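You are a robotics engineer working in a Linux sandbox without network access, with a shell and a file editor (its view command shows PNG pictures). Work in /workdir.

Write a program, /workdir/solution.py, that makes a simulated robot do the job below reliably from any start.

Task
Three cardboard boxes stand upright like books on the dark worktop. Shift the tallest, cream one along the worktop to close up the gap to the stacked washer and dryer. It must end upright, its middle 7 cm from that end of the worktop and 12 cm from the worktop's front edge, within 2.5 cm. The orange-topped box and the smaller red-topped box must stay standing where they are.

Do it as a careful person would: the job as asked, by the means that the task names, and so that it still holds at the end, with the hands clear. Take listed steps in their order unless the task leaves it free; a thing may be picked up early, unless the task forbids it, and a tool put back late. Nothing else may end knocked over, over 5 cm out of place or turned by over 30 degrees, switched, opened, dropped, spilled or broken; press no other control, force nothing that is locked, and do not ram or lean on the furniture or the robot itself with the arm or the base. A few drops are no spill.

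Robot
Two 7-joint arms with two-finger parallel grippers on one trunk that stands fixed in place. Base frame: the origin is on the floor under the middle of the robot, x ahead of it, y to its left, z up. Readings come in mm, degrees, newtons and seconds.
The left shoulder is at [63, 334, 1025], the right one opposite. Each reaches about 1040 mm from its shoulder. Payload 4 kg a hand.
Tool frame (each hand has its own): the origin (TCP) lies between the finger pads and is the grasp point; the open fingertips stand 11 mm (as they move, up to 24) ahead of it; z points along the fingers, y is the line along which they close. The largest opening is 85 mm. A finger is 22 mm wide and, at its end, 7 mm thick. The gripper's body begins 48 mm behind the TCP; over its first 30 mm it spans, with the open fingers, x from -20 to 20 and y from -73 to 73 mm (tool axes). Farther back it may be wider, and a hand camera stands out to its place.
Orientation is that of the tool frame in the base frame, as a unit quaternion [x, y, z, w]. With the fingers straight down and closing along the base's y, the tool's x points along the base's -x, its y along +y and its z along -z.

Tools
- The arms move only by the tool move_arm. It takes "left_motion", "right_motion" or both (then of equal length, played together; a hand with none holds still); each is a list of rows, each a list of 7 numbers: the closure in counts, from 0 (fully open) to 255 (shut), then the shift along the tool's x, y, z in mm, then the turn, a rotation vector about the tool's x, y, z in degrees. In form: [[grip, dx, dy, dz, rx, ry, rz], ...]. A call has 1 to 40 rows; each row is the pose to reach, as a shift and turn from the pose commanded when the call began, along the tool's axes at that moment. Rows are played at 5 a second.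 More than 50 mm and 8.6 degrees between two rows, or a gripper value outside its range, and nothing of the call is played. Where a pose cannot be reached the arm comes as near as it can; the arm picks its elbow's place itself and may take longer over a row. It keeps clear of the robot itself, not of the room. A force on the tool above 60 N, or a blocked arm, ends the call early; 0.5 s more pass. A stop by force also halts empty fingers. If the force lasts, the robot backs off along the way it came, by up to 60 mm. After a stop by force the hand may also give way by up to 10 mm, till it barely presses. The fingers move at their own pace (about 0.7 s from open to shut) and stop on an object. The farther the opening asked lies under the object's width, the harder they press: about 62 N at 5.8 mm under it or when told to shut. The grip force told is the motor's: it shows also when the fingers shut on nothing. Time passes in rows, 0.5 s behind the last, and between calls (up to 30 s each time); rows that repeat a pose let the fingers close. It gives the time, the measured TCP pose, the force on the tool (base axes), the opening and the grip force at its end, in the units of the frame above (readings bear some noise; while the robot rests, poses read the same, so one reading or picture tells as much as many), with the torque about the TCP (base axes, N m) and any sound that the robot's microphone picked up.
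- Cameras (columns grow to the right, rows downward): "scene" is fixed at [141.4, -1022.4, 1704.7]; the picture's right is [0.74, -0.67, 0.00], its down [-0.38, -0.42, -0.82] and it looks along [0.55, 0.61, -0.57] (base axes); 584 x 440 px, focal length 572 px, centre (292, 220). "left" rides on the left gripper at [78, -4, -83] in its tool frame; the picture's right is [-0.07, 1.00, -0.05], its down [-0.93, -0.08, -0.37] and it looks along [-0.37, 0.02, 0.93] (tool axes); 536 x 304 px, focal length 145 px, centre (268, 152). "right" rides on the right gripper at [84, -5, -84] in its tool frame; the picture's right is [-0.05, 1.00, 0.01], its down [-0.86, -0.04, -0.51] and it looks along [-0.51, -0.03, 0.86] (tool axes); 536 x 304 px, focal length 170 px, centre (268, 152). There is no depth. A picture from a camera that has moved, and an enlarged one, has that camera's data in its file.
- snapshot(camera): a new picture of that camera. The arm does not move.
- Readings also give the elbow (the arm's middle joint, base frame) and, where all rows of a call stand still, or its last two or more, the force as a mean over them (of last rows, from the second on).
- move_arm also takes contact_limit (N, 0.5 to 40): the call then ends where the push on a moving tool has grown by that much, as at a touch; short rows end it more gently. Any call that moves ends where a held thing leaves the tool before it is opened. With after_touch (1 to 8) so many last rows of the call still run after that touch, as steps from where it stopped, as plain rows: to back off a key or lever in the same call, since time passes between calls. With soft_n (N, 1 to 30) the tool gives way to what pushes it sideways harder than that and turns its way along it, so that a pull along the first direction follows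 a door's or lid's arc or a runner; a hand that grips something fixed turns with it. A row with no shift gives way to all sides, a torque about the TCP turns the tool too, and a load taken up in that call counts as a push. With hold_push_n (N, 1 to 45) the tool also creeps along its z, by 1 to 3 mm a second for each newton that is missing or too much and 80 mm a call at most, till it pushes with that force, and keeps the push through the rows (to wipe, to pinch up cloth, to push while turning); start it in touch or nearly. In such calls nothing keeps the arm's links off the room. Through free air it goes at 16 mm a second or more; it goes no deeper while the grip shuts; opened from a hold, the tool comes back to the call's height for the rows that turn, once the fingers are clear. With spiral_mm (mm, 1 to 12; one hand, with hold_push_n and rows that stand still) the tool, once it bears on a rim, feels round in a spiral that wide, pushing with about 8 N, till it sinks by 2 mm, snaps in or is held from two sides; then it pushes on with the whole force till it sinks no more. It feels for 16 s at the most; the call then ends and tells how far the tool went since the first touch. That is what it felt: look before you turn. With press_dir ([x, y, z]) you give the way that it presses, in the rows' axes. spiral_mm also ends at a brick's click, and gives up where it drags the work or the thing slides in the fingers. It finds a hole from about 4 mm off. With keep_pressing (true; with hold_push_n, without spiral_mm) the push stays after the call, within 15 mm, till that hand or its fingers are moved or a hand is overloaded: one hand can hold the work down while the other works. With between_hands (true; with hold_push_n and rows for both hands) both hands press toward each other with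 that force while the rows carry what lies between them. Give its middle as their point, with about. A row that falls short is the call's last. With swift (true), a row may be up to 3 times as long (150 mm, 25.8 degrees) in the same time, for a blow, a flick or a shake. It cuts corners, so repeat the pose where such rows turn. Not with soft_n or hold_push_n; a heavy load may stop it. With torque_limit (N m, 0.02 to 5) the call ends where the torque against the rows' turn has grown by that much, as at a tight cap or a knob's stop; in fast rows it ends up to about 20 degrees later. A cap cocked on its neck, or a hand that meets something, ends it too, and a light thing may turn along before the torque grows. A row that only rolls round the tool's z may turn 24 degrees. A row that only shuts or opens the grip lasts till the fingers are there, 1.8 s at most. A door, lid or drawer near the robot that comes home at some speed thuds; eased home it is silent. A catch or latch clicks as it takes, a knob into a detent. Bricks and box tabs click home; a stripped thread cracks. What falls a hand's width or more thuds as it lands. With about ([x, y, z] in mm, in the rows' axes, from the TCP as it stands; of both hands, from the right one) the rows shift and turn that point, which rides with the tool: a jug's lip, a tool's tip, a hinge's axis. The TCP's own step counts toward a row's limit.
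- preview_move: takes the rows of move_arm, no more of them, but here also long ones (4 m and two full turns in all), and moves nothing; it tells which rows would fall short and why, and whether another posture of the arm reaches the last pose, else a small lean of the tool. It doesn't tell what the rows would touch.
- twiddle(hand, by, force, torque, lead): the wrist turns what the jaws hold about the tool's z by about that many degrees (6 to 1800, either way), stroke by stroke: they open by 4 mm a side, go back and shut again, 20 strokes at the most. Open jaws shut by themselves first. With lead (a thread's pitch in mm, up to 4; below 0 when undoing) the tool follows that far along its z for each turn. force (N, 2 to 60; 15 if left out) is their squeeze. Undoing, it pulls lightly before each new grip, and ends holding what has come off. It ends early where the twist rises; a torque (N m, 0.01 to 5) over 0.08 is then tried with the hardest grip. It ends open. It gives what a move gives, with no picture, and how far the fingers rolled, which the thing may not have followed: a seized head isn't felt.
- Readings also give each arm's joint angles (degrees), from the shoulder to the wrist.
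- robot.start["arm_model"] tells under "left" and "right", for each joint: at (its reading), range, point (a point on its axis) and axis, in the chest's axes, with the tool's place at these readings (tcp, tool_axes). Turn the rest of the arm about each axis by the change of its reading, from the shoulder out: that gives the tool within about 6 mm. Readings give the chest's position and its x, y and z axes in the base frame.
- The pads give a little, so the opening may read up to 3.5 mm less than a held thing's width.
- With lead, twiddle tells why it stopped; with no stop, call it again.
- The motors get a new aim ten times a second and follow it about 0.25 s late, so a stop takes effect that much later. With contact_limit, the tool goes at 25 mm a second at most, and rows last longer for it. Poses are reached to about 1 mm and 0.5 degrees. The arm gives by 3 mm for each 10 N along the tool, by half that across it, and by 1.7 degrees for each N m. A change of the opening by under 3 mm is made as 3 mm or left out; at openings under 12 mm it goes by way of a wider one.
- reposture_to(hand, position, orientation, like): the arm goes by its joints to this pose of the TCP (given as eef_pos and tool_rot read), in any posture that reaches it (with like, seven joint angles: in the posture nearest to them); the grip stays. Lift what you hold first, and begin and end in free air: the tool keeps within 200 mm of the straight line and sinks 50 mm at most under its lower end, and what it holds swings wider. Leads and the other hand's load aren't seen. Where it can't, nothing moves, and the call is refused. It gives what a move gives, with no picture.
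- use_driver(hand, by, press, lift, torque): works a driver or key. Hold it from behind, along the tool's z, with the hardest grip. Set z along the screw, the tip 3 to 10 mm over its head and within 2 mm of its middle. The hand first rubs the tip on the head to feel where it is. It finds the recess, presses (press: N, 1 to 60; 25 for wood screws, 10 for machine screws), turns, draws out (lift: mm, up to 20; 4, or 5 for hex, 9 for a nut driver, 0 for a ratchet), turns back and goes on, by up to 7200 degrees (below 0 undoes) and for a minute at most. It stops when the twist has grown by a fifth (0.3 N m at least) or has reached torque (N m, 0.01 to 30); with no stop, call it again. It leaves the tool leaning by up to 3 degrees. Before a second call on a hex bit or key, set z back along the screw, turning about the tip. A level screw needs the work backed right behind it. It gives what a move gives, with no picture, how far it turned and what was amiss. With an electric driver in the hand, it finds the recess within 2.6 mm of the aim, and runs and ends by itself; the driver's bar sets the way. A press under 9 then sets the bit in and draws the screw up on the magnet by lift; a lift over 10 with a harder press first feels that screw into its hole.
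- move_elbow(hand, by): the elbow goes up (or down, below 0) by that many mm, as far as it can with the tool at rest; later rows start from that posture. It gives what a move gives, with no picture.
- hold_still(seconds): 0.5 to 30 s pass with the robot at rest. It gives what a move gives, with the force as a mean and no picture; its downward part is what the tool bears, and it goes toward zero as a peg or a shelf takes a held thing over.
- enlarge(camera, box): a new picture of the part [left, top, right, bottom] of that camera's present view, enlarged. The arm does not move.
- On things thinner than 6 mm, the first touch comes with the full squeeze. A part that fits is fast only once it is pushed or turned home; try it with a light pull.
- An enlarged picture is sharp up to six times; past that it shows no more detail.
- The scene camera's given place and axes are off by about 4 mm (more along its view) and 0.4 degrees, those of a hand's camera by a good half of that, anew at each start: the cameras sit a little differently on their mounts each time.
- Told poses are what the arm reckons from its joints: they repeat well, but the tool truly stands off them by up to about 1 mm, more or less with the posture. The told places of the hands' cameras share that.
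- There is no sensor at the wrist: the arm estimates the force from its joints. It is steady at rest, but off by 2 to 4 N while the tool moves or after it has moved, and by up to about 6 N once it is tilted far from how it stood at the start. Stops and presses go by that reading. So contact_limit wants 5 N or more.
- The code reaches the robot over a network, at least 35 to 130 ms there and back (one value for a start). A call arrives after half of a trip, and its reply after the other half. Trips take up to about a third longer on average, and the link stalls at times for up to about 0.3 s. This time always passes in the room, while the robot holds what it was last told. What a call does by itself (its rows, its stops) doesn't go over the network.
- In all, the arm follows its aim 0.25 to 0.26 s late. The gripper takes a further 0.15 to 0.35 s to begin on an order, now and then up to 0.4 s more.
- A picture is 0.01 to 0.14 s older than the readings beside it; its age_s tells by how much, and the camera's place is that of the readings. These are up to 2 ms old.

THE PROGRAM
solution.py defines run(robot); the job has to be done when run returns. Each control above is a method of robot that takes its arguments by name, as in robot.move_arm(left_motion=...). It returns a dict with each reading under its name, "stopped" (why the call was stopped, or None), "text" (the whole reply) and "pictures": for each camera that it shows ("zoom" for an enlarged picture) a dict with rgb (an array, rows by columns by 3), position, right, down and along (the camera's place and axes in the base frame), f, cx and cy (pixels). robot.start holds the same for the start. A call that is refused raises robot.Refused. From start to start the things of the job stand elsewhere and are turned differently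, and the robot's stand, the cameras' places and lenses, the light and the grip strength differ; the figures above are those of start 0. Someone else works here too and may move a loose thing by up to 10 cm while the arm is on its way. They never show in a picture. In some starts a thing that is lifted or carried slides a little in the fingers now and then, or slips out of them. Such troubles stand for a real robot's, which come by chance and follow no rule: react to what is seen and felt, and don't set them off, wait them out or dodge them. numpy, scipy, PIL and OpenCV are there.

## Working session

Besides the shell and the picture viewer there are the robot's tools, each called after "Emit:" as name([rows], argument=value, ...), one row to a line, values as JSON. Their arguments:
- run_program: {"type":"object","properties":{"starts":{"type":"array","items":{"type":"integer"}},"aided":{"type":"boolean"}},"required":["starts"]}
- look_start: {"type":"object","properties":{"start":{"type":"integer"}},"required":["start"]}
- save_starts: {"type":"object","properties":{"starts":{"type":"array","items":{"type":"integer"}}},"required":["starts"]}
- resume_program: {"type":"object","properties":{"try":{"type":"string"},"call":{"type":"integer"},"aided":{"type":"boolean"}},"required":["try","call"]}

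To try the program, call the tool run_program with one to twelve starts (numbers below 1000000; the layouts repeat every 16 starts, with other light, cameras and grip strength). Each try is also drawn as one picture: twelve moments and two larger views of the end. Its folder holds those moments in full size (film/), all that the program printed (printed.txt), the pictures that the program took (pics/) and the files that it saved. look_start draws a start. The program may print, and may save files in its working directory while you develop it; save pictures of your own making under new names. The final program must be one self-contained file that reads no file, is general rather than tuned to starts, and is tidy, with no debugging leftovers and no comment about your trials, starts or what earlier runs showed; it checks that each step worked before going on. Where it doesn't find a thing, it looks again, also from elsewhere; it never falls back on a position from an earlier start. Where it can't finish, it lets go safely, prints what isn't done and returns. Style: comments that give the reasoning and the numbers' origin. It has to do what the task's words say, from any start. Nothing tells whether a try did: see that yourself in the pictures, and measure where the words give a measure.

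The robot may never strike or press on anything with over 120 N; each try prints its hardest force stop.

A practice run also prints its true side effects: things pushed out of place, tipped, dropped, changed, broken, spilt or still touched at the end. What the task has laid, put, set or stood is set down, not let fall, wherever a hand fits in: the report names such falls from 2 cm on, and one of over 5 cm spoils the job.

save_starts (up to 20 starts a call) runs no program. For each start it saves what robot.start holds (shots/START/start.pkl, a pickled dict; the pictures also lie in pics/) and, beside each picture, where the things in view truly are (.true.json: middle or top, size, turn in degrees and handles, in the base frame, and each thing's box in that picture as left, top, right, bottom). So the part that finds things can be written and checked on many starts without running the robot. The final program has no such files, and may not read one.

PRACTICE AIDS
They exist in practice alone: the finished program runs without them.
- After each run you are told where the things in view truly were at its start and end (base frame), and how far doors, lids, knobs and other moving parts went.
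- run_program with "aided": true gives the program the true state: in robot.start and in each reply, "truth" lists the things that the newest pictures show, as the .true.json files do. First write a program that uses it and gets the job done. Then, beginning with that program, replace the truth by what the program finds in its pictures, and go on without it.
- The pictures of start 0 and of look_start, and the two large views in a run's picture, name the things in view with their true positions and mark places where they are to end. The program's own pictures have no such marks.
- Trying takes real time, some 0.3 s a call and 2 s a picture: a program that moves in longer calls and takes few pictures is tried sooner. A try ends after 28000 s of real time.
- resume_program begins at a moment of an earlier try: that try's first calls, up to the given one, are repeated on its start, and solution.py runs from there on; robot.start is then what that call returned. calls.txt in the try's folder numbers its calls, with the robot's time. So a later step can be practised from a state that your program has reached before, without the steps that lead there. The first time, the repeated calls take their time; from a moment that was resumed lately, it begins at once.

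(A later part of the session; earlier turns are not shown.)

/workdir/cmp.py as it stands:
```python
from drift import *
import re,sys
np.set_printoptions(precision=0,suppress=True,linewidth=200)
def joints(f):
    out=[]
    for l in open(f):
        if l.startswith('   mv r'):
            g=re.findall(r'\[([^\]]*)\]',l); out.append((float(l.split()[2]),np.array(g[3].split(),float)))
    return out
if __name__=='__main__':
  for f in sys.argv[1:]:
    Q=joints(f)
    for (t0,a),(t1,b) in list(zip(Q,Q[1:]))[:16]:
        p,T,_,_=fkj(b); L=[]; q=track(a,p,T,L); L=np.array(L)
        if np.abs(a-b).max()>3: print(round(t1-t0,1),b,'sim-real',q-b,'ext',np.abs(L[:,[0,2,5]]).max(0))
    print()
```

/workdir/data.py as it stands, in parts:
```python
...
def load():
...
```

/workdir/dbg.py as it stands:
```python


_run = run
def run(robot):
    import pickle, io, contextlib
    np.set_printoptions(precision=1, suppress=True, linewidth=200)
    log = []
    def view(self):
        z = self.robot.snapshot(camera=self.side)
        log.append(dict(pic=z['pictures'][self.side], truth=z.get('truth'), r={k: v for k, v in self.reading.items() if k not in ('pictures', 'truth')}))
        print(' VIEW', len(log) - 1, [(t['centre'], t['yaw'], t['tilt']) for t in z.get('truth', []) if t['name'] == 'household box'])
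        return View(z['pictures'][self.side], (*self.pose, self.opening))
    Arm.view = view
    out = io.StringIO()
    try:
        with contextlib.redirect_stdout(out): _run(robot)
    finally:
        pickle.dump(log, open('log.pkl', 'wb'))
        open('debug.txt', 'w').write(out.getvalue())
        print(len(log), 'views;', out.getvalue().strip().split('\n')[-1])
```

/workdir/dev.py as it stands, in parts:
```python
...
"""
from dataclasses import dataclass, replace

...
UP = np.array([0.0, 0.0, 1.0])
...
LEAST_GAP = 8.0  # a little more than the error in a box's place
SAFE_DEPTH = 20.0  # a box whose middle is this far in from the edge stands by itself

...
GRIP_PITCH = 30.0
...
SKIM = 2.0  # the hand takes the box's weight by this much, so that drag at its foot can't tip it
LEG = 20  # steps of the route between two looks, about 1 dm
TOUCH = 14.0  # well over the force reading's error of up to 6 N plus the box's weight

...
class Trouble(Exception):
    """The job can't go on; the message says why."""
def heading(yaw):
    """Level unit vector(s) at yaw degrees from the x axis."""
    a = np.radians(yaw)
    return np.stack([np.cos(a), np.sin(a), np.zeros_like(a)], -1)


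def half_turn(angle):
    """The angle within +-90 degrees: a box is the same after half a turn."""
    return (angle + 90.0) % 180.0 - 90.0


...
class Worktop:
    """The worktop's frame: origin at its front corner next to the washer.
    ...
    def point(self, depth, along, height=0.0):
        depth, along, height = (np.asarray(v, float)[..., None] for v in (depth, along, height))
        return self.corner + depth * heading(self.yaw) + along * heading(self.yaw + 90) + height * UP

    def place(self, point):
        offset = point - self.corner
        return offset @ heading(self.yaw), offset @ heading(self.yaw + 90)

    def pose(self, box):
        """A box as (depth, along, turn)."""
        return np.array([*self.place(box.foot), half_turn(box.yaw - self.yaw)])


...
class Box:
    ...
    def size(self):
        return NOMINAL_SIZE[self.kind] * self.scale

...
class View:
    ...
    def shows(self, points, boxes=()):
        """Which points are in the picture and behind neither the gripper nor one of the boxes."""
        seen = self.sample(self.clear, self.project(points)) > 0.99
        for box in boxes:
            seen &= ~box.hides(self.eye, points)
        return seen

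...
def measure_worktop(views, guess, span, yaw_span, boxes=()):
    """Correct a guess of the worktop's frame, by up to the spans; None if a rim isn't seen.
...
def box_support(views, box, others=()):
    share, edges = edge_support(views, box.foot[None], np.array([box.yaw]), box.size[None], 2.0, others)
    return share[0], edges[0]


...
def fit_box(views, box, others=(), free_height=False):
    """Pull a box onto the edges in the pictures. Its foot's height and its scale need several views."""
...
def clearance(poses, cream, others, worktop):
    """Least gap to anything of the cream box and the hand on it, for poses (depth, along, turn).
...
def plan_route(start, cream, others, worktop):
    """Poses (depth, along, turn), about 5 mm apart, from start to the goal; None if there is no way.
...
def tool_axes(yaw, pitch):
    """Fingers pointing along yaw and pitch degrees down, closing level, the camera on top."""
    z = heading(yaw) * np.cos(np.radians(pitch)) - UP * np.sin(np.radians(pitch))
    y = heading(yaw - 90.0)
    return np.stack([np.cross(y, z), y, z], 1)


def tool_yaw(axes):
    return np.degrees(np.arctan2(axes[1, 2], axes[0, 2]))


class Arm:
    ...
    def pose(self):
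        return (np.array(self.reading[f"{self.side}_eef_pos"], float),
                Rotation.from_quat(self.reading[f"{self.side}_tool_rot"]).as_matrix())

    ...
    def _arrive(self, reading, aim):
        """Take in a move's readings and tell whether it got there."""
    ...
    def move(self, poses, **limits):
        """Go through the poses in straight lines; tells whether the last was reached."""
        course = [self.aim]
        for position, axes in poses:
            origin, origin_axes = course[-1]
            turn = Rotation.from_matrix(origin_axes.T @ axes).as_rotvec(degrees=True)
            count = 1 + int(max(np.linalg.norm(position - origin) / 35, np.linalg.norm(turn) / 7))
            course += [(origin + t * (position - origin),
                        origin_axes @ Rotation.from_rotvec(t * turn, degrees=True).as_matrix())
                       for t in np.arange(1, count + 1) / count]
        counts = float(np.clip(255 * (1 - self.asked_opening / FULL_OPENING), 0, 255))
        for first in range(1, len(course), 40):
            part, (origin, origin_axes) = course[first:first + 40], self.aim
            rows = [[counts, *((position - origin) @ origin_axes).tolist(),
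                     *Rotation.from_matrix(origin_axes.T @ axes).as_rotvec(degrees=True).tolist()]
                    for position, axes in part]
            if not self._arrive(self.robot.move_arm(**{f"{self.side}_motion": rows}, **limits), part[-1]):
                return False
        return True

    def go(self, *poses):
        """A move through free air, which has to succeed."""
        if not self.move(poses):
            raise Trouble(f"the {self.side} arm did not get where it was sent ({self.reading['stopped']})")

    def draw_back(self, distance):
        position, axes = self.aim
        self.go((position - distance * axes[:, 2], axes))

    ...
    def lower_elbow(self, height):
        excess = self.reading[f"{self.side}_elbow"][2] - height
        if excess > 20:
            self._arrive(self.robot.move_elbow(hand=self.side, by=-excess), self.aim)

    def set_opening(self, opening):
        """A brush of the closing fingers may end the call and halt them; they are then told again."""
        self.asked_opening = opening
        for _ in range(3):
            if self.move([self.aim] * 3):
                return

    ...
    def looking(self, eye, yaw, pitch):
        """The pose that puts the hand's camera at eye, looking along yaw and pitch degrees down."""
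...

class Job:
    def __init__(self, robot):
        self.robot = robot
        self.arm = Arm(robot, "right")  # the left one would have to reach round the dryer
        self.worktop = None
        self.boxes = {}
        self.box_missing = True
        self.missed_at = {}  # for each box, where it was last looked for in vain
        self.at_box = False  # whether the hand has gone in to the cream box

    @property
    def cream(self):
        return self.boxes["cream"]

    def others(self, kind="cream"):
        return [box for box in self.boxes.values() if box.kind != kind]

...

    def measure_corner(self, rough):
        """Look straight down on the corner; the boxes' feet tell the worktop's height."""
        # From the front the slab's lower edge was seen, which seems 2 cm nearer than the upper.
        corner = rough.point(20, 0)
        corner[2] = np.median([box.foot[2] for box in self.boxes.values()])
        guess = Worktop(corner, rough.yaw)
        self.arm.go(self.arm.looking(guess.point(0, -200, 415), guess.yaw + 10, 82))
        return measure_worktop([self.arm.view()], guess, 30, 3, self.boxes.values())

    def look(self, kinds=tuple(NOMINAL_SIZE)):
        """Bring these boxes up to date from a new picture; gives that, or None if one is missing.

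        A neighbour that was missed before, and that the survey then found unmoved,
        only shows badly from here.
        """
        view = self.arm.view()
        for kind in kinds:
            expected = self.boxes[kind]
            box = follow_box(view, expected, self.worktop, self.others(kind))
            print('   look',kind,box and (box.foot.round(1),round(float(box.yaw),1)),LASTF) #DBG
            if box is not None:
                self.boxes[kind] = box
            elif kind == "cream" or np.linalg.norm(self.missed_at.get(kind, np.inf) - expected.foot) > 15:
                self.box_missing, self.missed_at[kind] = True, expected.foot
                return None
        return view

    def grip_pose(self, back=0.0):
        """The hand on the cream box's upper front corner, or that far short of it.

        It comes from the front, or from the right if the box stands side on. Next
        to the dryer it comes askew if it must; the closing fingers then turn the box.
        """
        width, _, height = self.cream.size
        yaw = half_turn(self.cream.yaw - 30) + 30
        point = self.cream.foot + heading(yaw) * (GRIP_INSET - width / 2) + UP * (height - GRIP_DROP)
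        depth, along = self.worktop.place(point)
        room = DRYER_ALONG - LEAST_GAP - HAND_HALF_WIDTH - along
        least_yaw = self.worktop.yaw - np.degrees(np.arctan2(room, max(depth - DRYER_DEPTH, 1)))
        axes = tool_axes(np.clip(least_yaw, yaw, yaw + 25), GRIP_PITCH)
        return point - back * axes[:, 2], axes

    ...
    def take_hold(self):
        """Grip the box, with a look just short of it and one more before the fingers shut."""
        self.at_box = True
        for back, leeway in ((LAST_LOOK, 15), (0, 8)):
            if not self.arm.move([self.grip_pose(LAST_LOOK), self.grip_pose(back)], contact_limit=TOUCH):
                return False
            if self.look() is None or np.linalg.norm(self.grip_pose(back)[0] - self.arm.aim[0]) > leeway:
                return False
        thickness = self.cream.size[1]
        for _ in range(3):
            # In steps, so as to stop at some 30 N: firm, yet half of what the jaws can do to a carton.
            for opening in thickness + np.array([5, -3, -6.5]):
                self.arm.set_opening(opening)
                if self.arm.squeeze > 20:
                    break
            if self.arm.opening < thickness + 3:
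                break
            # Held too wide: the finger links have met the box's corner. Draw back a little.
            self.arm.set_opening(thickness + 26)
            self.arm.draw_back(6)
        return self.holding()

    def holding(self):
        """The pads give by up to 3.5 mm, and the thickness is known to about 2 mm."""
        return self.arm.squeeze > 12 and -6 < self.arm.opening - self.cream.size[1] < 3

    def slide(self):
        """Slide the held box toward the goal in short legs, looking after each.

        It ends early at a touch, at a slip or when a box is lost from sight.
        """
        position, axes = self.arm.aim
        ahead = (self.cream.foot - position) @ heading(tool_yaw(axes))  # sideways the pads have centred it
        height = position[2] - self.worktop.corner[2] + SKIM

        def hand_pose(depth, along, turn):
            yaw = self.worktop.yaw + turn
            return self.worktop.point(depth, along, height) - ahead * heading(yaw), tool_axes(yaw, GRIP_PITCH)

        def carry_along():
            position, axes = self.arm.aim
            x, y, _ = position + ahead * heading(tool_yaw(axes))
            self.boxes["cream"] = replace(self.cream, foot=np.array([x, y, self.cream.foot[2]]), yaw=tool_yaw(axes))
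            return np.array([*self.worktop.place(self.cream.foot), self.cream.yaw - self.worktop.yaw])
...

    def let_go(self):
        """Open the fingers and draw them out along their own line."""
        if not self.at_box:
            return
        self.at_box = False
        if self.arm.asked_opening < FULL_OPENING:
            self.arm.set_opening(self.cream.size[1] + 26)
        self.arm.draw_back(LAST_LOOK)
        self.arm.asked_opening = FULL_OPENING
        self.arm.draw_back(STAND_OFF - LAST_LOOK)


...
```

```bash
cd /workdir && cp dev.py dev_011.py && python - <<'EOF'
s=open('dev.py').read()
def rep(a,b):
    global s
    assert s.count(a)==1,(s.count(a),a)
    s=s.replace(a,b)
rep('from dataclasses import','from contextlib import suppress\nfrom dataclasses import')
i=s.index('    def go(self'); j=s.index('    def draw_back')
s=s[:i]+'''    def go(self, pose):
        """A move through free air. It is repeated if it falls short, but never after a stop."""
        for _ in range(3):
            if self.move([pose]):
                return
            if self.reading["stopped"]:
                raise Trouble(f"the {self.side} arm met something ({self.reading['stopped']})")
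        raise Trouble(f"the {self.side} arm can't reach {pose[0].round()}")

'''+s[j:]
rep('''            self._arrive(self.robot.move_elbow(hand=self.side, by=-excess), self.aim)
''','''            with suppress(self.robot.Refused):  # the job can be done without, only less smoothly
                self._arrive(self.robot.move_elbow(hand=self.side, by=-excess), self.aim)
''')
rep('''            count = 1 + int(''','''            # Rows of 35 mm and 7 degrees at most, inside the limits of 50 mm and 8.6 degrees.
            count = 1 + int(''')
i=s.index('    def measure_corner'); j=s.index('    def look(self')
s=s[:i]+'''    def measure_corner(self, rough):
        """Look down on the corner from three places and take the median; None if it never shows."""
        # From the front the slab's lower edge was seen, which seems 2 cm nearer than the upper.
        corner = rough.point(20, 0)
        corner[2] = np.median([box.foot[2] for box in self.boxes.values()])  # their feet tell its height
        guess = Worktop(corner, rough.yaw)
        frames = []
        for along in (-160, -200, -240):  # the hand keeps 1 dm from the dryer and above the boxes
            self.arm.go(self.arm.looking(guess.point(0, along, 415), guess.yaw + 10, 82))
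            frame = measure_worktop([self.arm.view()], guess, 30, 3, self.boxes.values())
            print('corner',frame) #DBG
            if frame is not None:
                frames.append(frame)
        if not frames:
            return None
        return Worktop(np.median([f.corner for f in frames], 0), np.median([f.yaw for f in frames]))

'''+s[j:]
rep('''        It comes from the front, or from the right if the box stands side on. Next
        to the dryer it comes askew if it must; the closing fingers then turn the box.''','''        Next to the dryer it comes askew if it must, by up to the 25 degrees that the
        open fingers leave room for; they turn the box as they close.''')
rep('half_turn(self.cream.yaw - 30) + 30','half_turn(self.cream.yaw)')
rep('''            # In steps, so as to stop at some 30 N: firm, yet half of what the jaws can do to a carton.
            for opening in thickness + np.array([5, -3, -6.5]):''','''            # In the smallest steps that the jaws make, so as to press the carton no harder than need be.
            for opening in thickness + np.array([5, -3, -6.5, -10]):''')
rep('if self.arm.squeeze > 20:','if self.arm.squeeze > SQUEEZE:')
rep('self.arm.squeeze > 12 and','self.arm.squeeze > SQUEEZE / 2 and')
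rep('''TOUCH = 14.0''','''SQUEEZE = 20.0  # four times the box's weight of up to 5 N
TOUCH = 14.0''')
i=s.index('    def slide(self'); j=s.index('    def let_go')
s=s[:i]+'''    def hand_pose(self, depth, along, turn):
        """Where the hand must be to skim the held box over this place."""
        ahead, height = self.hold
        yaw = self.worktop.yaw + turn
        return self.worktop.point(depth, along, height + SKIM) - ahead * heading(yaw), tool_axes(yaw, GRIP_PITCH)

    def follow_hand(self):
        """Put the held box where the hand has it, centred between the pads; gives its pose."""
        position, axes = self.arm.aim
        yaw = tool_yaw(axes)
        x, y, _ = position + self.hold[0] * heading(yaw)
        self.boxes["cream"] = replace(self.cream, foot=np.array([x, y, self.cream.foot[2]]), yaw=yaw)
        return np.array([*self.worktop.place(self.cream.foot), yaw - self.worktop.yaw])

    def seat(self):
        """How far the held box is seen off where the hand has it, in tool axes; None if a box is missing."""
        view = self.look(("orange", "red"))
        if view is None:
            return None
        seen = fit_box([view], self.cream)
        print('   inhand',((seen.foot-self.cream.foot)@np.stack([heading(seen.yaw),heading(seen.yaw+90)],1)).round(1),np.round(box_support([view],seen),2).tolist()) #DBG
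        if box_support([view], seen)[0] < 0.4:  # against the pale floor, half its outline may not show
            return None
        return (seen.foot - self.cream.foot) @ self.arm.aim[1]

    def slide(self):
        """Slide the held box toward the goal in short legs, looking and planning anew after each.

        It ends early at a touch, at a slip or when a box is missing.
        """
        passed = [self.follow_hand()]
        first_seat = seat = self.seat()
        for _ in range(30):
            if seat is None or np.linalg.norm(seat - first_seat) > LEAST_GAP:
                break
            route = plan_route(passed[-1], self.cream, self.others(), self.worktop)
            if route is None:
                self.stand_box(passed)
                raise Trouble("there is no clear way along the worktop")
            last_leg = len(route) <= LEG + 6
            leg = route if last_leg else route[:LEG]
            print('leg',leg[0].round(1),leg[-1].round(1),'gap',clearance(route,self.cream,self.others(),self.worktop).min().round(1),'depth',route[:,0].min().round(),route[:,0].max().round()) #DBG
            leg = leg[(len(leg) - 1) % 2::2]  # every other step is fine enough
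            arrived = self.arm.move([self.hand_pose(*pose) for pose in leg], contact_limit=TOUCH)
            here = self.follow_hand()
            passed += [*leg[:np.argmin(np.linalg.norm(leg - here, axis=1))], here]
            if last_leg or not arrived or not self.holding():
                break
            seat = self.seat()
        self.stand_box(passed)

    def stand_box(self, passed):
        """Give the held box's weight back to the worktop, at the last of these places where it will stand."""
        if not self.holding():
            return
        safe = max((i for i, pose in enumerate(passed) if pose[0] >= SAFE_DEPTH), default=0)
        way_back = passed[safe:-1][::-1]
        if not self.arm.move([self.hand_pose(*pose) for pose in way_back], contact_limit=TOUCH):
            print("The cream box was stopped on its way back from the worktop's edge.")
        position, axes = self.arm.aim
        # The extra millimetre makes up for the arm's inaccuracy.
        self.arm.move([(position - (SKIM + 1) * UP, axes)], contact_limit=TOUCH / 2)
        self.follow_hand()

'''+s[j:]
rep('''            self.arm.draw_back(6)
        return self.holding()''','''            self.arm.draw_back(6)
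        position, axes = self.arm.aim
        self.hold = (self.cream.foot - position) @ heading(tool_yaw(axes)), position[2] - self.worktop.corner[2]
        return self.holding()''')
rep('''        self.at_box = False  # whether the hand has gone in to the cream box
''','''        self.at_box = False  # whether the hand has gone in to the cream box
        self.hold = None  # of the last grip: the box's middle ahead of the TCP, and the TCP's height
''')
rep('''class Job:
''','''class Job:
    """What is known of the things, and the steps of the job."""

''')
rep('''        position, axes = self.arm.aim
        # The extra millimetre makes up for the arm's inaccuracy.
        self.arm.move([(position - (SKIM + 1) * UP, axes)], contact_limit=TOUCH / 2)
        self.follow_hand()
''','''        position, axes = self.hand_pose(*self.follow_hand())
        # The extra millimetre makes up for the arm's inaccuracy.
        self.arm.move([(position - (SKIM + 1) * UP, axes)], contact_limit=TOUCH / 2)
''')
open('dev.py','w').write(s)
EOF
cat > fault.py <<'EOF'


# fault injection (development only)
_survey = Job.survey; _seat = Job.seat; _n = dict(survey=0, seat=0, edge=0)
def survey(self):
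    _survey(self); _n['survey'] += 1
    if _n['survey'] == 1:
        self.boxes['cream'] = replace(self.cream, foot=self.cream.foot + [30, -85, 0])
def seat(self):
    r = _seat(self); _n['seat'] += 1
    if self.worktop.pose(self.cream)[0] < SAFE_DEPTH and not _n['edge']:
        _n['edge'] = _n['seat']; print('FAULT lost at edge'); self.box_missing = True; return None
    if _n['edge'] and _n['seat'] > _n['edge'] + 1 and self.worktop.pose(self.cream)[0] > 30 and 'drop' not in _n:
        _n['drop'] = 1; print('FAULT slip out'); self.arm.set_opening(self.cream.size[1] + 3)
    return r
Job.survey = survey; Job.seat = seat
EOF
cat dev.py fault.py dbg.py > solution.py
```

```text
(no output)
```

Emit:
run_program(starts=[43], aided=true)

```text
start 43: the program ran to its end; ended at 166 s after 78 calls; force stops 0; side effects: none; picture: runs/012_start43/film.png
truly, at the start (base frame, mm): household box middle [782.0, -31.0, 996.0], turned -17.0 degrees; dark worktop top [882.0, -281.0, 902.0], turned -84.0 degrees; household box middle [836.0, 64.0, 973.0], turned 142.0 degrees; household box middle [827.0, -362.0, 963.0], turned 111.0 degrees; washing machine power button middle [679.0, 290.0, 834.0], slid to -0.0 (shut 0.0, open 3.0)
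truly, at the end (base frame, mm): household box middle [818.0, 173.0, 996.0], turned 7.0 degrees; dark worktop top [882.0, -281.0, 902.0], turned -84.0 degrees; household box middle [836.0, 64.0, 973.0], turned 142.0 degrees; household box middle [827.0, -362.0, 963.0], turned 111.0 degrees; washing machine power button middle [679.0, 290.0, 834.0], slid to -0.0 (shut 0.0, open 3.0); tumble dryer door middle [661.0, 558.0, 1378.0], turned to 0.0 degrees (shut 0.0, open 115.0); washing machine start button middle [679.0, 290.0, 787.0], slid to -0.0 (shut 0.0, open 3.0); tumble dryer condenser door middle [648.0, 669.0, 990.0], turned to 0.0 degrees (shut 0.0, open 110.0); mini oven door middle [1001.0, -30.0, 1114.0], turned to 0.0 degrees (shut 0.0, open 86.0)
truly, parts that move: washing machine power button slides from 0 (shut) to 3 (open) mm: -0 at the start, -0 to -0 on the way, -0 at the end; tumble dryer door turns from 0 (shut) to 115 (open) degrees: 0 at the start, 0 to 0 on the way, 0 at the end; tumble dryer condenser door turns from 0 (shut) to 110 (open) degrees: 0 at the start, 0 to 0 on the way, 0 at the end; mini oven door turns from 0 (shut) to 86 (open) degrees: 0 at the start, 0 to 0 on the way, 0 at the end; mini oven temperature dial turns from 0 (shut) to 240 (open) degrees: 0 at the start, 0 to 0 on the way, 0 at the end; mini oven function dial turns from 0 (shut) to 140 (open) degrees: 0 at the start, 0 to 0 on the way, 0 at the end; washing machine start button slides from 0 (shut) to 3 (open) mm: -0 at the start, -0 to -0 on the way, -0 at the end; mini oven timer dial turns from 0 (shut) to 240 (open) degrees: 0 at the start, 0 to 0 on the way, 0 at the end
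27 views; Done: the cream box stands 70 mm from the worktop's end and 122 mm from its front edge.
```

```bash
cd /workdir && cat dev.py dbg.py > solution.py; python rep.py 012; grep "corner\|FAULT\|^leg\|stopped\|None\|inhand\|look cream" runs/012_start43/debug.txt | cut -c1-200
```

```text
43 err (-3, -2) moved [] None 0 stops 0 sq 35.9 inhand 0.8 0.78 poserr 2.2 J2 -79.0 J6 37.0 100.0 gap 9.4
corner Worktop(corner=array([685.2, 253.9, 904.4]), yaw=np.float64(6.25))
corner Worktop(corner=array([688. , 229.1, 904.4]), yaw=np.float64(6.25))
corner Worktop(corner=array([688. , 229.1, 904.4]), yaw=np.float64(6.25))
rough Worktop(corner=array([666.3, 224.8, 905. ]), yaw=np.float64(6.0)) fine Worktop(corner=array([688. , 229.1, 904.4]), yaw=np.float64(6.25))
   look cream (array([780.1, -31.2, 903.8]), -16.7) (0.05, 6.3)
   look cream (array([779.4, -31.2, 903.8]), -16.9) (0.95, 6.3)
   look cream (array([779.2, -30.4, 903.8]), -17.0) (0.96, 6.3)
   look cream (array([779. , -30.2, 903.8]), -17.0) (0.96, 4.5)
   inhand [ 0.2 -0.8] [0.96, 2.84]
leg [  62.2 -267.8  -23.3] [  30.2 -240.    23.9] gap 9.4 depth 15.0 120.0
   inhand [ 0.4 -0.1] [0.78, 2.78]
leg [  30.2 -239.9   23.9] [  15. -165.   24.] gap 9.4 depth 15.0 120.0
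   inhand [0.2 0.1] [0.88, 2.84]
FAULT lost at edge
rough Worktop(corner=array([688. , 229.1, 904.4]), yaw=np.float64(6.25)) fine Worktop(corner=array([688. , 229.1, 904.4]), yaw=np.float64(6.25))
   look cream (array([732.5,  17.5, 903.1]), 30.2) (0.82, 6.3)
   look cream (array([731.9,  17.9, 903.1]), 31.0) (0.79, 6.3)
   look cream (array([731.6,  17.6, 903.1]), 30.4) (0.87, 4.5)
   inhand [-0.1  0.1] [0.81, 2.84]
leg [  20.3 -214.9   24.7] [  18.4 -145.    30. ] gap 10.9 depth 15.0 120.0
   inhand [0.5 0.5] [0.81, 2.78]
leg [  18.4 -145.    30. ] [ 74.2 -74.2  29. ] gap 22.0 depth 18.0 120.0
   inhand [0.7 0.5] [0.96, 2.64]
FAULT slip out
leg [ 74.2 -74.2  29. ] [120. -70.   0.] gap 22.0 depth 74.0 120.0
   look cream (array([799. , 171.5, 903.1]), 8.6) (0.69, 6.3)
   look cream (array([798.2, 172.2, 903.1]), 8.7) (0.95, 6.3)
   look cream (array([798. , 172.2, 903.1]), 8.8) (0.96, 4.5)
   inhand [0.3 0. ] [0.98, 2.78]
leg [103.2 -68.6   2.4] [120. -70.   0.] gap 22.0 depth 103.0 120.0
   look cream (array([817.1, 172.4, 903.1]), 6.5) (0.96, 6.3)
```

```bash
cd /workdir && python - <<'EOF'
s=open('dev.py').read()
def rep(a,b):
    global s
    assert s.count(a)==1,(s.count(a),a)
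    s=s.replace(a,b)
rep('''        for along in (-160, -200, -240):  # the hand keeps 1 dm from the dryer and above the boxes
''','''        # From 2 dm off or more, the dryer's pale side shows behind the rim, not the dark slot between them.
        for along in (-200, -235, -270):
''')
rep('SAFE_DEPTH = 20.0','SAFE_DEPTH = 25.0')
open('dev.py','w').write(s)
s=open('rep.py').read()
s=s.replace("[7:]","[9:]").replace("or i<6","or i<8")
s+='''    Cs=[(complex(float(x),float(y))-complex(*c[:2]))*np.exp(-1j*np.radians(a)) for x,y in re.findall(r'corner Worktop\\(corner=array\\(\\[ *([\\d.]+) *, *([\\d.]+)',t)]
    print('     corners',[(round(z.real),round(z.imag)) for z in Cs],'find',[max(eval(l[l.rindex(' ('):])[1],default=0) for l in L if l.startswith('find')],'cream',min(map(float,re.findall(r'look cream .* \\(([\\d.]+), ',t))))
'''
open('rep.py','w').write(s)
EOF
cat dev.py dbg.py > solution.py
```

```text
(no output)
```

Emit:
run_program(starts=[99,100,102,104,105,107,110,101])

```text
start 99: the program ran to its end; ended at 101 s after 46 calls; force stops 0; side effects: none; picture: runs/013_start99/film.png
truly, at the start (base frame, mm): household box middle [749.0, -336.0, 1010.0], turned -16.0 degrees; dark worktop top [788.0, -272.0, 915.0], turned -86.0 degrees; household box middle [810.0, 43.0, 987.0], turned 165.0 degrees; household box middle [798.0, -549.0, 977.0], turned -149.0 degrees; washing machine power button middle [613.0, 308.0, 847.0], slid to -0.0 (shut 0.0, open 3.0); washing machine start button middle [613.0, 308.0, 800.0], slid to -0.0 (shut 0.0, open 3.0)
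truly, at the end (base frame, mm): household box middle [743.0, 182.0, 1010.0], turned 3.0 degrees; dark worktop top [788.0, -272.0, 915.0], turned -86.0 degrees; household box middle [810.0, 43.0, 987.0], turned 165.0 degrees; household box middle [798.0, -549.0, 977.0], turned -149.0 degrees; tumble dryer door middle [607.0, 576.0, 1391.0], turned to 0.0 degrees (shut 0.0, open 115.0); washing machine power button middle [613.0, 308.0, 847.0], slid to -0.0 (shut 0.0, open 3.0); tumble dryer condenser door middle [599.0, 688.0, 1003.0], turned to 0.0 degrees (shut 0.0, open 110.0); washing machine start button middle [613.0, 308.0, 800.0], slid to -0.0 (shut 0.0, open 3.0); mini oven door middle [919.0, -27.0, 1127.0], turned to 0.0 degrees (shut 0.0, open 86.0)
truly, parts that move: washing machine power button slides from 0 (shut) to 3 (open) mm: -0 at the start, -0 to -0 on the way, -0 at the end; washing machine start button slides from 0 (shut) to 3 (open) mm: -0 at the start, -0 to -0 on the way, -0 at the end; tumble dryer door turns from 0 (shut) to 115 (open) degrees: 0 at the start, 0 to 0 on the way, 0 at the end; tumble dryer condenser door turns from 0 (shut) to 110 (open) degrees: 0 at the start, 0 to 0 on the way, 0 at the end; mini oven door turns from 0 (shut) to 86 (open) degrees: 0 at the start, 0 to 0 on the way, 0 at the end; mini oven temperature dial turns from 0 (shut) to 240 (open) degrees: 0 at the start, 0 to 0 on the way, 0 at the end; mini oven function dial turns from 0 (shut) to 140 (open) degrees: 0 at the start, 0 to 0 on the way, 0 at the end; mini oven timer dial turns from 0 (shut) to 240 (open) degrees: 0 at the start, 0 to 0 on the way, 0 at the end
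18 views; Done: the cream box stands 72 mm from the worktop's end and 120 mm from its front edge.

start 100: the program ran to its end; ended at 82 s after 39 calls; force stops 0; side effects: none; picture: runs/013_start100/film.png
truly, at the start (base frame, mm): household box middle [830.0, -196.0, 1007.0], turned -5.0 degrees; dark worktop top [847.0, -346.0, 914.0], turned -89.0 degrees; household box middle [751.0, -83.0, 984.0], turned -10.0 degrees; household box middle [897.0, -709.0, 974.0], turned 87.0 degrees; washing machine power button middle [705.0, 243.0, 846.0], slid to -0.0 (shut 0.0, open 3.0); washing machine start button middle [705.0, 243.0, 799.0], slid to -0.0 (shut 0.0, open 3.0)
truly, at the end (base frame, mm): household box middle [830.0, 113.0, 1007.0], turned 0.0 degrees; dark worktop top [847.0, -346.0, 914.0], turned -89.0 degrees; household box middle [751.0, -83.0, 984.0], turned -10.0 degrees; household box middle [897.0, -709.0, 974.0], turned 87.0 degrees; washing machine power button middle [705.0, 243.0, 846.0], slid to -0.0 (shut 0.0, open 3.0); washing machine start button middle [705.0, 243.0, 799.0], slid to -0.0 (shut 0.0, open 3.0); mini oven door middle [992.0, -109.0, 1126.0], turned to 0.0 degrees (shut 0.0, open 86.0); tumble dryer door middle [715.0, 511.0, 1390.0], turned to 0.0 degrees (shut 0.0, open 115.0); tumble dryer condenser door middle [713.0, 623.0, 1001.0], turned to 0.0 degrees (shut 0.0, open 110.0)
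truly, parts that move: washing machine power button slides from 0 (shut) to 3 (open) mm: -0 at the start, -0 to -0 on the way, -0 at the end; washing machine start button slides from 0 (shut) to 3 (open) mm: -0 at the start, -0 to -0 on the way, -0 at the end; tumble dryer door turns from 0 (shut) to 115 (open) degrees: 0 at the start, 0 to 0 on the way, 0 at the end; tumble dryer condenser door turns from 0 (shut) to 110 (open) degrees: 0 at the start, 0 to 0 on the way, 0 at the end; mini oven door turns from 0 (shut) to 86 (open) degrees: 0 at the start, 0 to 0 on the way, 0 at the end; mini oven temperature dial turns from 0 (shut) to 240 (open) degrees: 0 at the start, 0 to 0 on the way, 0 at the end; mini oven function dial turns from 0 (shut) to 140 (open) degrees: 0 at the start, 0 to 0 on the way, 0 at the end; mini oven timer dial turns from 0 (shut) to 240 (open) degrees: 0 at the start, 0 to 0 on the way, 0 at the end
15 views; Done: the cream box stands 70 mm from the worktop's end and 121 mm from its front edge.

start 102: the program ran to its end; ended at 87 s after 40 calls; force stops 0; side effects: none; picture: runs/013_start102/film.png
truly, at the start (base frame, mm): household box middle [780.0, -242.0, 997.0], turned 5.0 degrees; dark worktop top [752.0, -387.0, 901.0], turned -91.0 degrees; household box middle [838.0, -68.0, 973.0], turned 155.0 degrees; household box middle [685.0, -683.0, 963.0], turned -58.0 degrees
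truly, at the end (base frame, mm): household box middle [749.0, 72.0, 997.0], turned -1.0 degrees; dark worktop top [752.0, -387.0, 901.0], turned -91.0 degrees; household box middle [838.0, -68.0, 973.0], turned 155.0 degrees; household box middle [685.0, -683.0, 963.0], turned -58.0 degrees; tumble dryer door middle [645.0, 473.0, 1376.0], turned to 0.0 degrees (shut 0.0, open 115.0); washing machine power button middle [628.0, 205.0, 832.0], slid to -0.0 (shut 0.0, open 3.0); tumble dryer condenser door middle [647.0, 585.0, 988.0], turned to 0.0 degrees (shut 0.0, open 110.0); washing machine start button middle [628.0, 205.0, 786.0], slid to -0.0 (shut 0.0, open 3.0); mini oven door middle [904.0, -155.0, 1113.0], turned to 0.0 degrees (shut 0.0, open 86.0)
truly, parts that move: tumble dryer door turns from 0 (shut) to 115 (open) degrees: 0 at the start, 0 to 0 on the way, 0 at the end; tumble dryer condenser door turns from 0 (shut) to 110 (open) degrees: 0 at the start, 0 to 0 on the way, 0 at the end; mini oven temperature dial turns from 0 (shut) to 240 (open) degrees: 0 at the start, 0 to 0 on the way, 0 at the end; mini oven function dial turns from 0 (shut) to 140 (open) degrees: 0 at the start, 0 to 0 on the way, 0 at the end; mini oven door turns from 0 (shut) to 86 (open) degrees: 0 at the start, 0 to 0 on the way, 0 at the end; mini oven timer dial turns from 0 (shut) to 240 (open) degrees: 0 at the start, 0 to 0 on the way, 0 at the end; mini oven rack slides from 0 (shut) to 140 (open) mm: 0 at the start, 0 to 0 on the way, 0 at the end; worktop drawer slides from 0 (shut) to 400 (open) mm: 0 at the start, 0 to 0 on the way, 0 at the end
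15 views; Done: the cream box stands 70 mm from the worktop's end and 121 mm from its front edge.

start 104: the program ran to its end; ended at 95 s after 45 calls; force stops 0; side effects: none; picture: runs/013_start104/film.png
truly, at the start (base frame, mm): household box middle [759.0, -507.0, 996.0], turned -22.0 degrees; dark worktop top [836.0, -375.0, 899.0], turned -93.0 degrees; household box middle [800.0, -200.0, 972.0], turned 61.0 degrees; household box middle [805.0, -710.0, 962.0], turned -143.0 degrees
truly, at the end (base frame, mm): household box middle [841.0, 86.0, 996.0], turned -3.0 degrees; dark worktop top [836.0, -375.0, 899.0], turned -93.0 degrees; household box middle [800.0, -200.0, 972.0], turned 61.0 degrees; household box middle [805.0, -710.0, 962.0], turned -143.0 degrees; washing machine power button middle [732.0, 222.0, 831.0], slid to -0.0 (shut 0.0, open 3.0); washing machine start button middle [732.0, 222.0, 784.0], slid to -0.0 (shut 0.0, open 3.0); mini oven door middle [996.0, -147.0, 1111.0], turned to 0.0 degrees (shut 0.0, open 86.0)
truly, parts that move: mini oven door turns from 0 (shut) to 86 (open) degrees: 0 at the start, 0 to 0 on the way, 0 at the end; mini oven temperature dial turns from 0 (shut) to 240 (open) degrees: 0 at the start, 0 to 0 on the way, 0 at the end; mini oven function dial turns from 0 (shut) to 140 (open) degrees: 0 at the start, 0 to 0 on the way, 0 at the end; mini oven timer dial turns from 0 (shut) to 240 (open) degrees: 0 at the start, 0 to 0 on the way, 0 at the end; blender speed dial turns from 0 (shut) to 120 (open) degrees: 0 at the start, 0 to 0 on the way, 0 at the end; drill bit case lid turns from 0 (shut) to 100 (open) degrees: 0 at the start, 0 to 0 on the way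, 0 at the end; worktop drawer slides from 0 (shut) to 400 (open) mm: 0 at the start, 0 to 0 on the way, 0 at the end; blender jug rotor turns from 0 (shut) to 360 (open) degrees: 0 at the start, 0 to 0 on the way, 0 at the end
18 views; Done: the cream box stands 69 mm from the worktop's end and 122 mm from its front edge.

start 105: the program ran to its end; ended at 118 s after 57 calls; force stops 0; side effects: none; picture: runs/013_start105/film.png
truly, at the start (base frame, mm): household box middle [733.0, -363.0, 998.0], turned -10.0 degrees; dark worktop top [812.0, -359.0, 904.0], turned -95.0 degrees; household box middle [773.0, -51.0, 975.0], turned 130.0 degrees; household box middle [856.0, -646.0, 965.0], turned 17.0 degrees; washing machine power button middle [727.0, 241.0, 836.0], slid to -0.0 (shut 0.0, open 3.0); washing machine start button middle [727.0, 241.0, 789.0], slid to -0.0 (shut 0.0, open 3.0)
truly, at the end (base frame, mm): household box middle [838.0, 99.0, 998.0], turned -5.0 degrees; dark worktop top [812.0, -359.0, 904.0], turned -95.0 degrees; household box middle [773.0, -51.0, 975.0], turned 130.0 degrees; household box middle [856.0, -646.0, 965.0], turned 17.0 degrees; washing machine power button middle [727.0, 241.0, 836.0], slid to -0.0 (shut 0.0, open 3.0); washing machine start button middle [727.0, 241.0, 789.0], slid to -0.0 (shut 0.0, open 3.0); mini oven door middle [979.0, -137.0, 1116.0], turned to 0.0 degrees (shut 0.0, open 86.0)
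truly, parts that move: washing machine power button slides from 0 (shut) to 3 (open) mm: -0 at the start, -0 to -0 on the way, -0 at the end; washing machine start button slides from 0 (shut) to 3 (open) mm: -0 at the start, -0 to -0 on the way, -0 at the end; mini oven door turns from 0 (shut) to 86 (open) degrees: 0 at the start, 0 to 0 on the way, 0 at the end; mini oven temperature dial turns from 0 (shut) to 240 (open) degrees: 0 at the start, 0 to 0 on the way, 0 at the end; mini oven function dial turns from 0 (shut) to 140 (open) degrees: 0 at the start, 0 to 0 on the way, 0 at the end; mini oven timer dial turns from 0 (shut) to 240 (open) degrees: 0 at the start, 0 to 0 on the way, 0 at the end; worktop drawer slides from 0 (shut) to 400 (open) mm: 0 at the start, 0 to 0 on the way, 0 at the end; drill bit case lid turns from 0 (shut) to 100 (open) degrees: 0 at the start, 0 to 0 on the way, 0 at the end
21 views; Done: the cream box stands 72 mm from the worktop's end and 120 mm from its front edge.

start 107: the program ran to its end; ended at 84 s after 38 calls; force stops 0; side effects: none; picture: runs/013_start107/film.png
truly, at the start (base frame, mm): household box middle [782.0, -31.0, 996.0], turned -17.0 degrees; dark worktop top [882.0, -281.0, 902.0], turned -84.0 degrees; household box middle [836.0, 64.0, 973.0], turned 142.0 degrees; household box middle [827.0, -362.0, 963.0], turned 111.0 degrees; washing machine power button middle [679.0, 290.0, 834.0], slid to -0.0 (shut 0.0, open 3.0)
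truly, at the end (base frame, mm): household box middle [813.0, 174.0, 996.0], turned 7.0 degrees; dark worktop top [882.0, -281.0, 902.0], turned -84.0 degrees; household box middle [836.0, 64.0, 973.0], turned 142.0 degrees; household box middle [827.0, -362.0, 963.0], turned 111.0 degrees; washing machine power button middle [679.0, 290.0, 834.0], slid to -0.0 (shut 0.0, open 3.0); tumble dryer door middle [661.0, 558.0, 1378.0], turned to 0.0 degrees (shut 0.0, open 115.0); washing machine start button middle [679.0, 290.0, 787.0], slid to -0.0 (shut 0.0, open 3.0); tumble dryer condenser door middle [648.0, 669.0, 990.0], turned to 0.0 degrees (shut 0.0, open 110.0); mini oven door middle [1001.0, -30.0, 1114.0], turned to 0.0 degrees (shut 0.0, open 86.0)
truly, parts that move: washing machine power button slides from 0 (shut) to 3 (open) mm: -0 at the start, -0 to -0 on the way, -0 at the end; tumble dryer door turns from 0 (shut) to 115 (open) degrees: 0 at the start, 0 to 0 on the way, 0 at the end; tumble dryer condenser door turns from 0 (shut) to 110 (open) degrees: 0 at the start, 0 to 0 on the way, 0 at the end; mini oven door turns from 0 (shut) to 86 (open) degrees: 0 at the start, 0 to 0 on the way, 0 at the end; mini oven temperature dial turns from 0 (shut) to 240 (open) degrees: 0 at the start, 0 to 0 on the way, 0 at the end; mini oven function dial turns from 0 (shut) to 140 (open) degrees: 0 at the start, 0 to 0 on the way, 0 at the end; washing machine start button slides from 0 (shut) to 3 (open) mm: -0 at the start, -0 to -0 on the way, -0 at the end; mini oven timer dial turns from 0 (shut) to 240 (open) degrees: 0 at the start, 0 to 0 on the way, 0 at the end
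15 views; Done: the cream box stands 68 mm from the worktop's end and 119 mm from its front edge.

start 110: the program ran to its end; ended at 85 s after 38 calls; force stops 0; side effects: none; picture: runs/013_start110/film.png
truly, at the start (base frame, mm): household box middle [771.0, -151.0, 1003.0], turned -24.0 degrees; dark worktop top [830.0, -332.0, 904.0], turned -91.0 degrees; household box middle [742.0, -7.0, 978.0], turned -139.0 degrees; household box middle [856.0, -541.0, 968.0], turned -122.0 degrees
truly, at the end (base frame, mm): household box middle [820.0, 127.0, 1003.0], turned -2.0 degrees; dark worktop top [830.0, -332.0, 904.0], turned -91.0 degrees; household box middle [742.0, -7.0, 978.0], turned -139.0 degrees; household box middle [856.0, -541.0, 968.0], turned -122.0 degrees; washing machine power button middle [701.0, 259.0, 836.0], slid to -0.0 (shut 0.0, open 3.0); washing machine start button middle [701.0, 259.0, 789.0], slid to -0.0 (shut 0.0, open 3.0); mini oven door middle [981.0, -99.0, 1116.0], turned to 0.0 degrees (shut 0.0, open 86.0); tumble dryer door middle [717.0, 527.0, 1379.0], turned to 0.0 degrees (shut 0.0, open 115.0)
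truly, parts that move: tumble dryer door turns from 0 (shut) to 115 (open) degrees: 0 at the start, 0 to 0 on the way, 0 at the end; mini oven door turns from 0 (shut) to 86 (open) degrees: 0 at the start, 0 to 0 on the way, 0 at the end; mini oven temperature dial turns from 0 (shut) to 240 (open) degrees: 0 at the start, 0 to 0 on the way, 0 at the end; mini oven function dial turns from 0 (shut) to 140 (open) degrees: 0 at the start, 0 to 0 on the way, 0 at the end; mini oven timer dial turns from 0 (shut) to 240 (open) degrees: 0 at the start, 0 to 0 on the way, 0 at the end; worktop drawer slides from 0 (shut) to 400 (open) mm: 0 at the start, 0 to 0 on the way, 0 at the end; mini oven rack slides from 0 (shut) to 140 (open) mm: 0 at the start, 0 to 0 on the way, 0 at the end; washing machine power button slides from 0 (shut) to 3 (open) mm: -0 at the start, -0 to -0 on the way, -0 at the end
14 views; Done: the cream box stands 69 mm from the worktop's end and 120 mm from its front edge.

start 101: the program ran to its end; ended at 86 s after 40 calls; force stops 0; side effects: none; picture: runs/013_start101/film.png
truly, at the start (base frame, mm): household box middle [844.0, -209.0, 997.0], turned -34.0 degrees; dark worktop top [820.0, -403.0, 904.0], turned -95.0 degrees; household box middle [870.0, -60.0, 974.0], turned 17.0 degrees; household box middle [880.0, -551.0, 965.0], turned -60.0 degrees; washing machine power button middle [737.0, 197.0, 836.0], slid to -0.0 (shut 0.0, open 3.0); washing machine start button middle [737.0, 197.0, 789.0], slid to -0.0 (shut 0.0, open 3.0)
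truly, at the end (base frame, mm): household box middle [846.0, 54.0, 997.0], turned -5.0 degrees; dark worktop top [820.0, -403.0, 904.0], turned -95.0 degrees; household box middle [870.0, -60.0, 974.0], turned 17.0 degrees; household box middle [880.0, -551.0, 965.0], turned -60.0 degrees; washing machine power button middle [737.0, 197.0, 836.0], slid to -0.0 (shut 0.0, open 3.0); washing machine start button middle [737.0, 197.0, 789.0], slid to -0.0 (shut 0.0, open 3.0); mini oven door middle [988.0, -182.0, 1116.0], turned to 0.0 degrees (shut 0.0, open 86.0)
truly, parts that move: washing machine power button slides from 0 (shut) to 3 (open) mm: -0 at the start, -0 to -0 on the way, -0 at the end; washing machine start button slides from 0 (shut) to 3 (open) mm: -0 at the start, -0 to -0 on the way, -0 at the end; mini oven door turns from 0 (shut) to 86 (open) degrees: 0 at the start, 0 to 0 on the way, 0 at the end; mini oven temperature dial turns from 0 (shut) to 240 (open) degrees: 0 at the start, 0 to 0 on the way, 0 at the end; mini oven function dial turns from 0 (shut) to 140 (open) degrees: 0 at the start, 0 to 0 on the way, 0 at the end; mini oven timer dial turns from 0 (shut) to 240 (open) degrees: 0 at the start, 0 to 0 on the way, 0 at the end; mini oven rack slides from 0 (shut) to 140 (open) mm: 0 at the start, 0 to 0 on the way, 0 at the end; worktop drawer slides from 0 (shut) to 400 (open) mm: 0 at the start, 0 to 0 on the way, 0 at the end
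15 views; Done: the cream box stands 71 mm from the worktop's end and 120 mm from its front edge.
```

```bash
cd /workdir && python rep.py 013; python - <<'EOF'
import pickle,numpy as np
F=pickle.load(open('frames.pkl','rb'))
G={s:complex(*c[:2])+complex(119.3,-70)*np.exp(1j*np.radians(a)) for s,(c,a) in sorted(F.items())}
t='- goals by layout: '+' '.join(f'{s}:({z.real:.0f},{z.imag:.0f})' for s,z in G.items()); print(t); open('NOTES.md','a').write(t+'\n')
EOF
```

```text
99 err  moved [] None 0 stops 0 sq 32.4 inhand 2.0 0.86 poserr 1.6 J2 -70.0 J6 28.0 58.0 gap 22.0
     corners [(-7, -4), (-5, -4), (-5, -4)] find [0.88, 0.94, 0.94] cream 0.95
100 err  moved [] None 0 stops 0 sq 26.8 inhand 1.8 0.96 poserr 1.7 J2 -71.0 J6 32.0 55.0 gap 22.0
     corners [(-4, 0), (-4, 0), (-4, -1)] find [0.88, 0.95, 0.91] cream 0.94
101 err  moved [] None 0 stops 0 sq 21.8 inhand 1.4 0.8 poserr 3.5 J2 -64.0 J6 30.0 60.0 gap 22.0
     corners [(-3, -3), (-2, -1), (-2, -2)] find [0.92, 0.92, 0.94] cream 0.95
102 err  moved [] None 0 stops 0 sq 25.5 inhand 1.3 0.93 poserr 2.1 J2 46.0 J6 61.0 100.0 gap 22.0
     corners [(-6, -1), (-6, -1), (-5, -1)] find [0.88, 0.94, 0.94] cream 0.95
104 err  moved [] None 0 stops 0 sq 24.9 inhand 3.3 0.93 poserr 1.6 J2 -75.0 J6 40.0 59.0 gap 18.5
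     corners [(-6, 2), (-5, 3), (-6, 1)] find [0.89, 0.9, 0.91] cream 0.95
105 err  moved [] None 0 stops 0 sq 53.5 inhand 8.5 0.97 poserr 3.8 J2 50.0 J6 72.0 99.0 gap 22.0
     corners [(-3, -4), (-3, -4), (-3, -5)] find [0.87, 0.89, 0.91] cream 0.95
107 err  moved [] None 0 stops 0 sq 23.3 inhand 0.6 0.86 poserr 1.1 J2 -76.0 J6 36.0 68.0 gap 11.3
     corners [(-6, -1), (-5, -1), (-5, -2)] find [0.9, 0.89, 0.93] cream 0.95
110 err  moved [] None 0 stops 0 sq 43.8 inhand 3.6 0.92 poserr 5.8 J2 -57.0 J6 13.0 46.0 gap 22.0
     corners [(-5, 1), (-6, 1), (-6, 0)] find [0.91, 0.92, 0.89] cream 0.95
- goals by layout: 0:(796,130) 1:(767,177) 2:(774,164) 3:(748,187) 4:(833,114) 5:(852,56) 6:(752,73) 7:(805,193) 8:(851,85) 9:(842,100) 10:(784,106) 11:(820,175) 12:(745,184) 13:(787,39) 14:(827,128) 15:(765,145)
```

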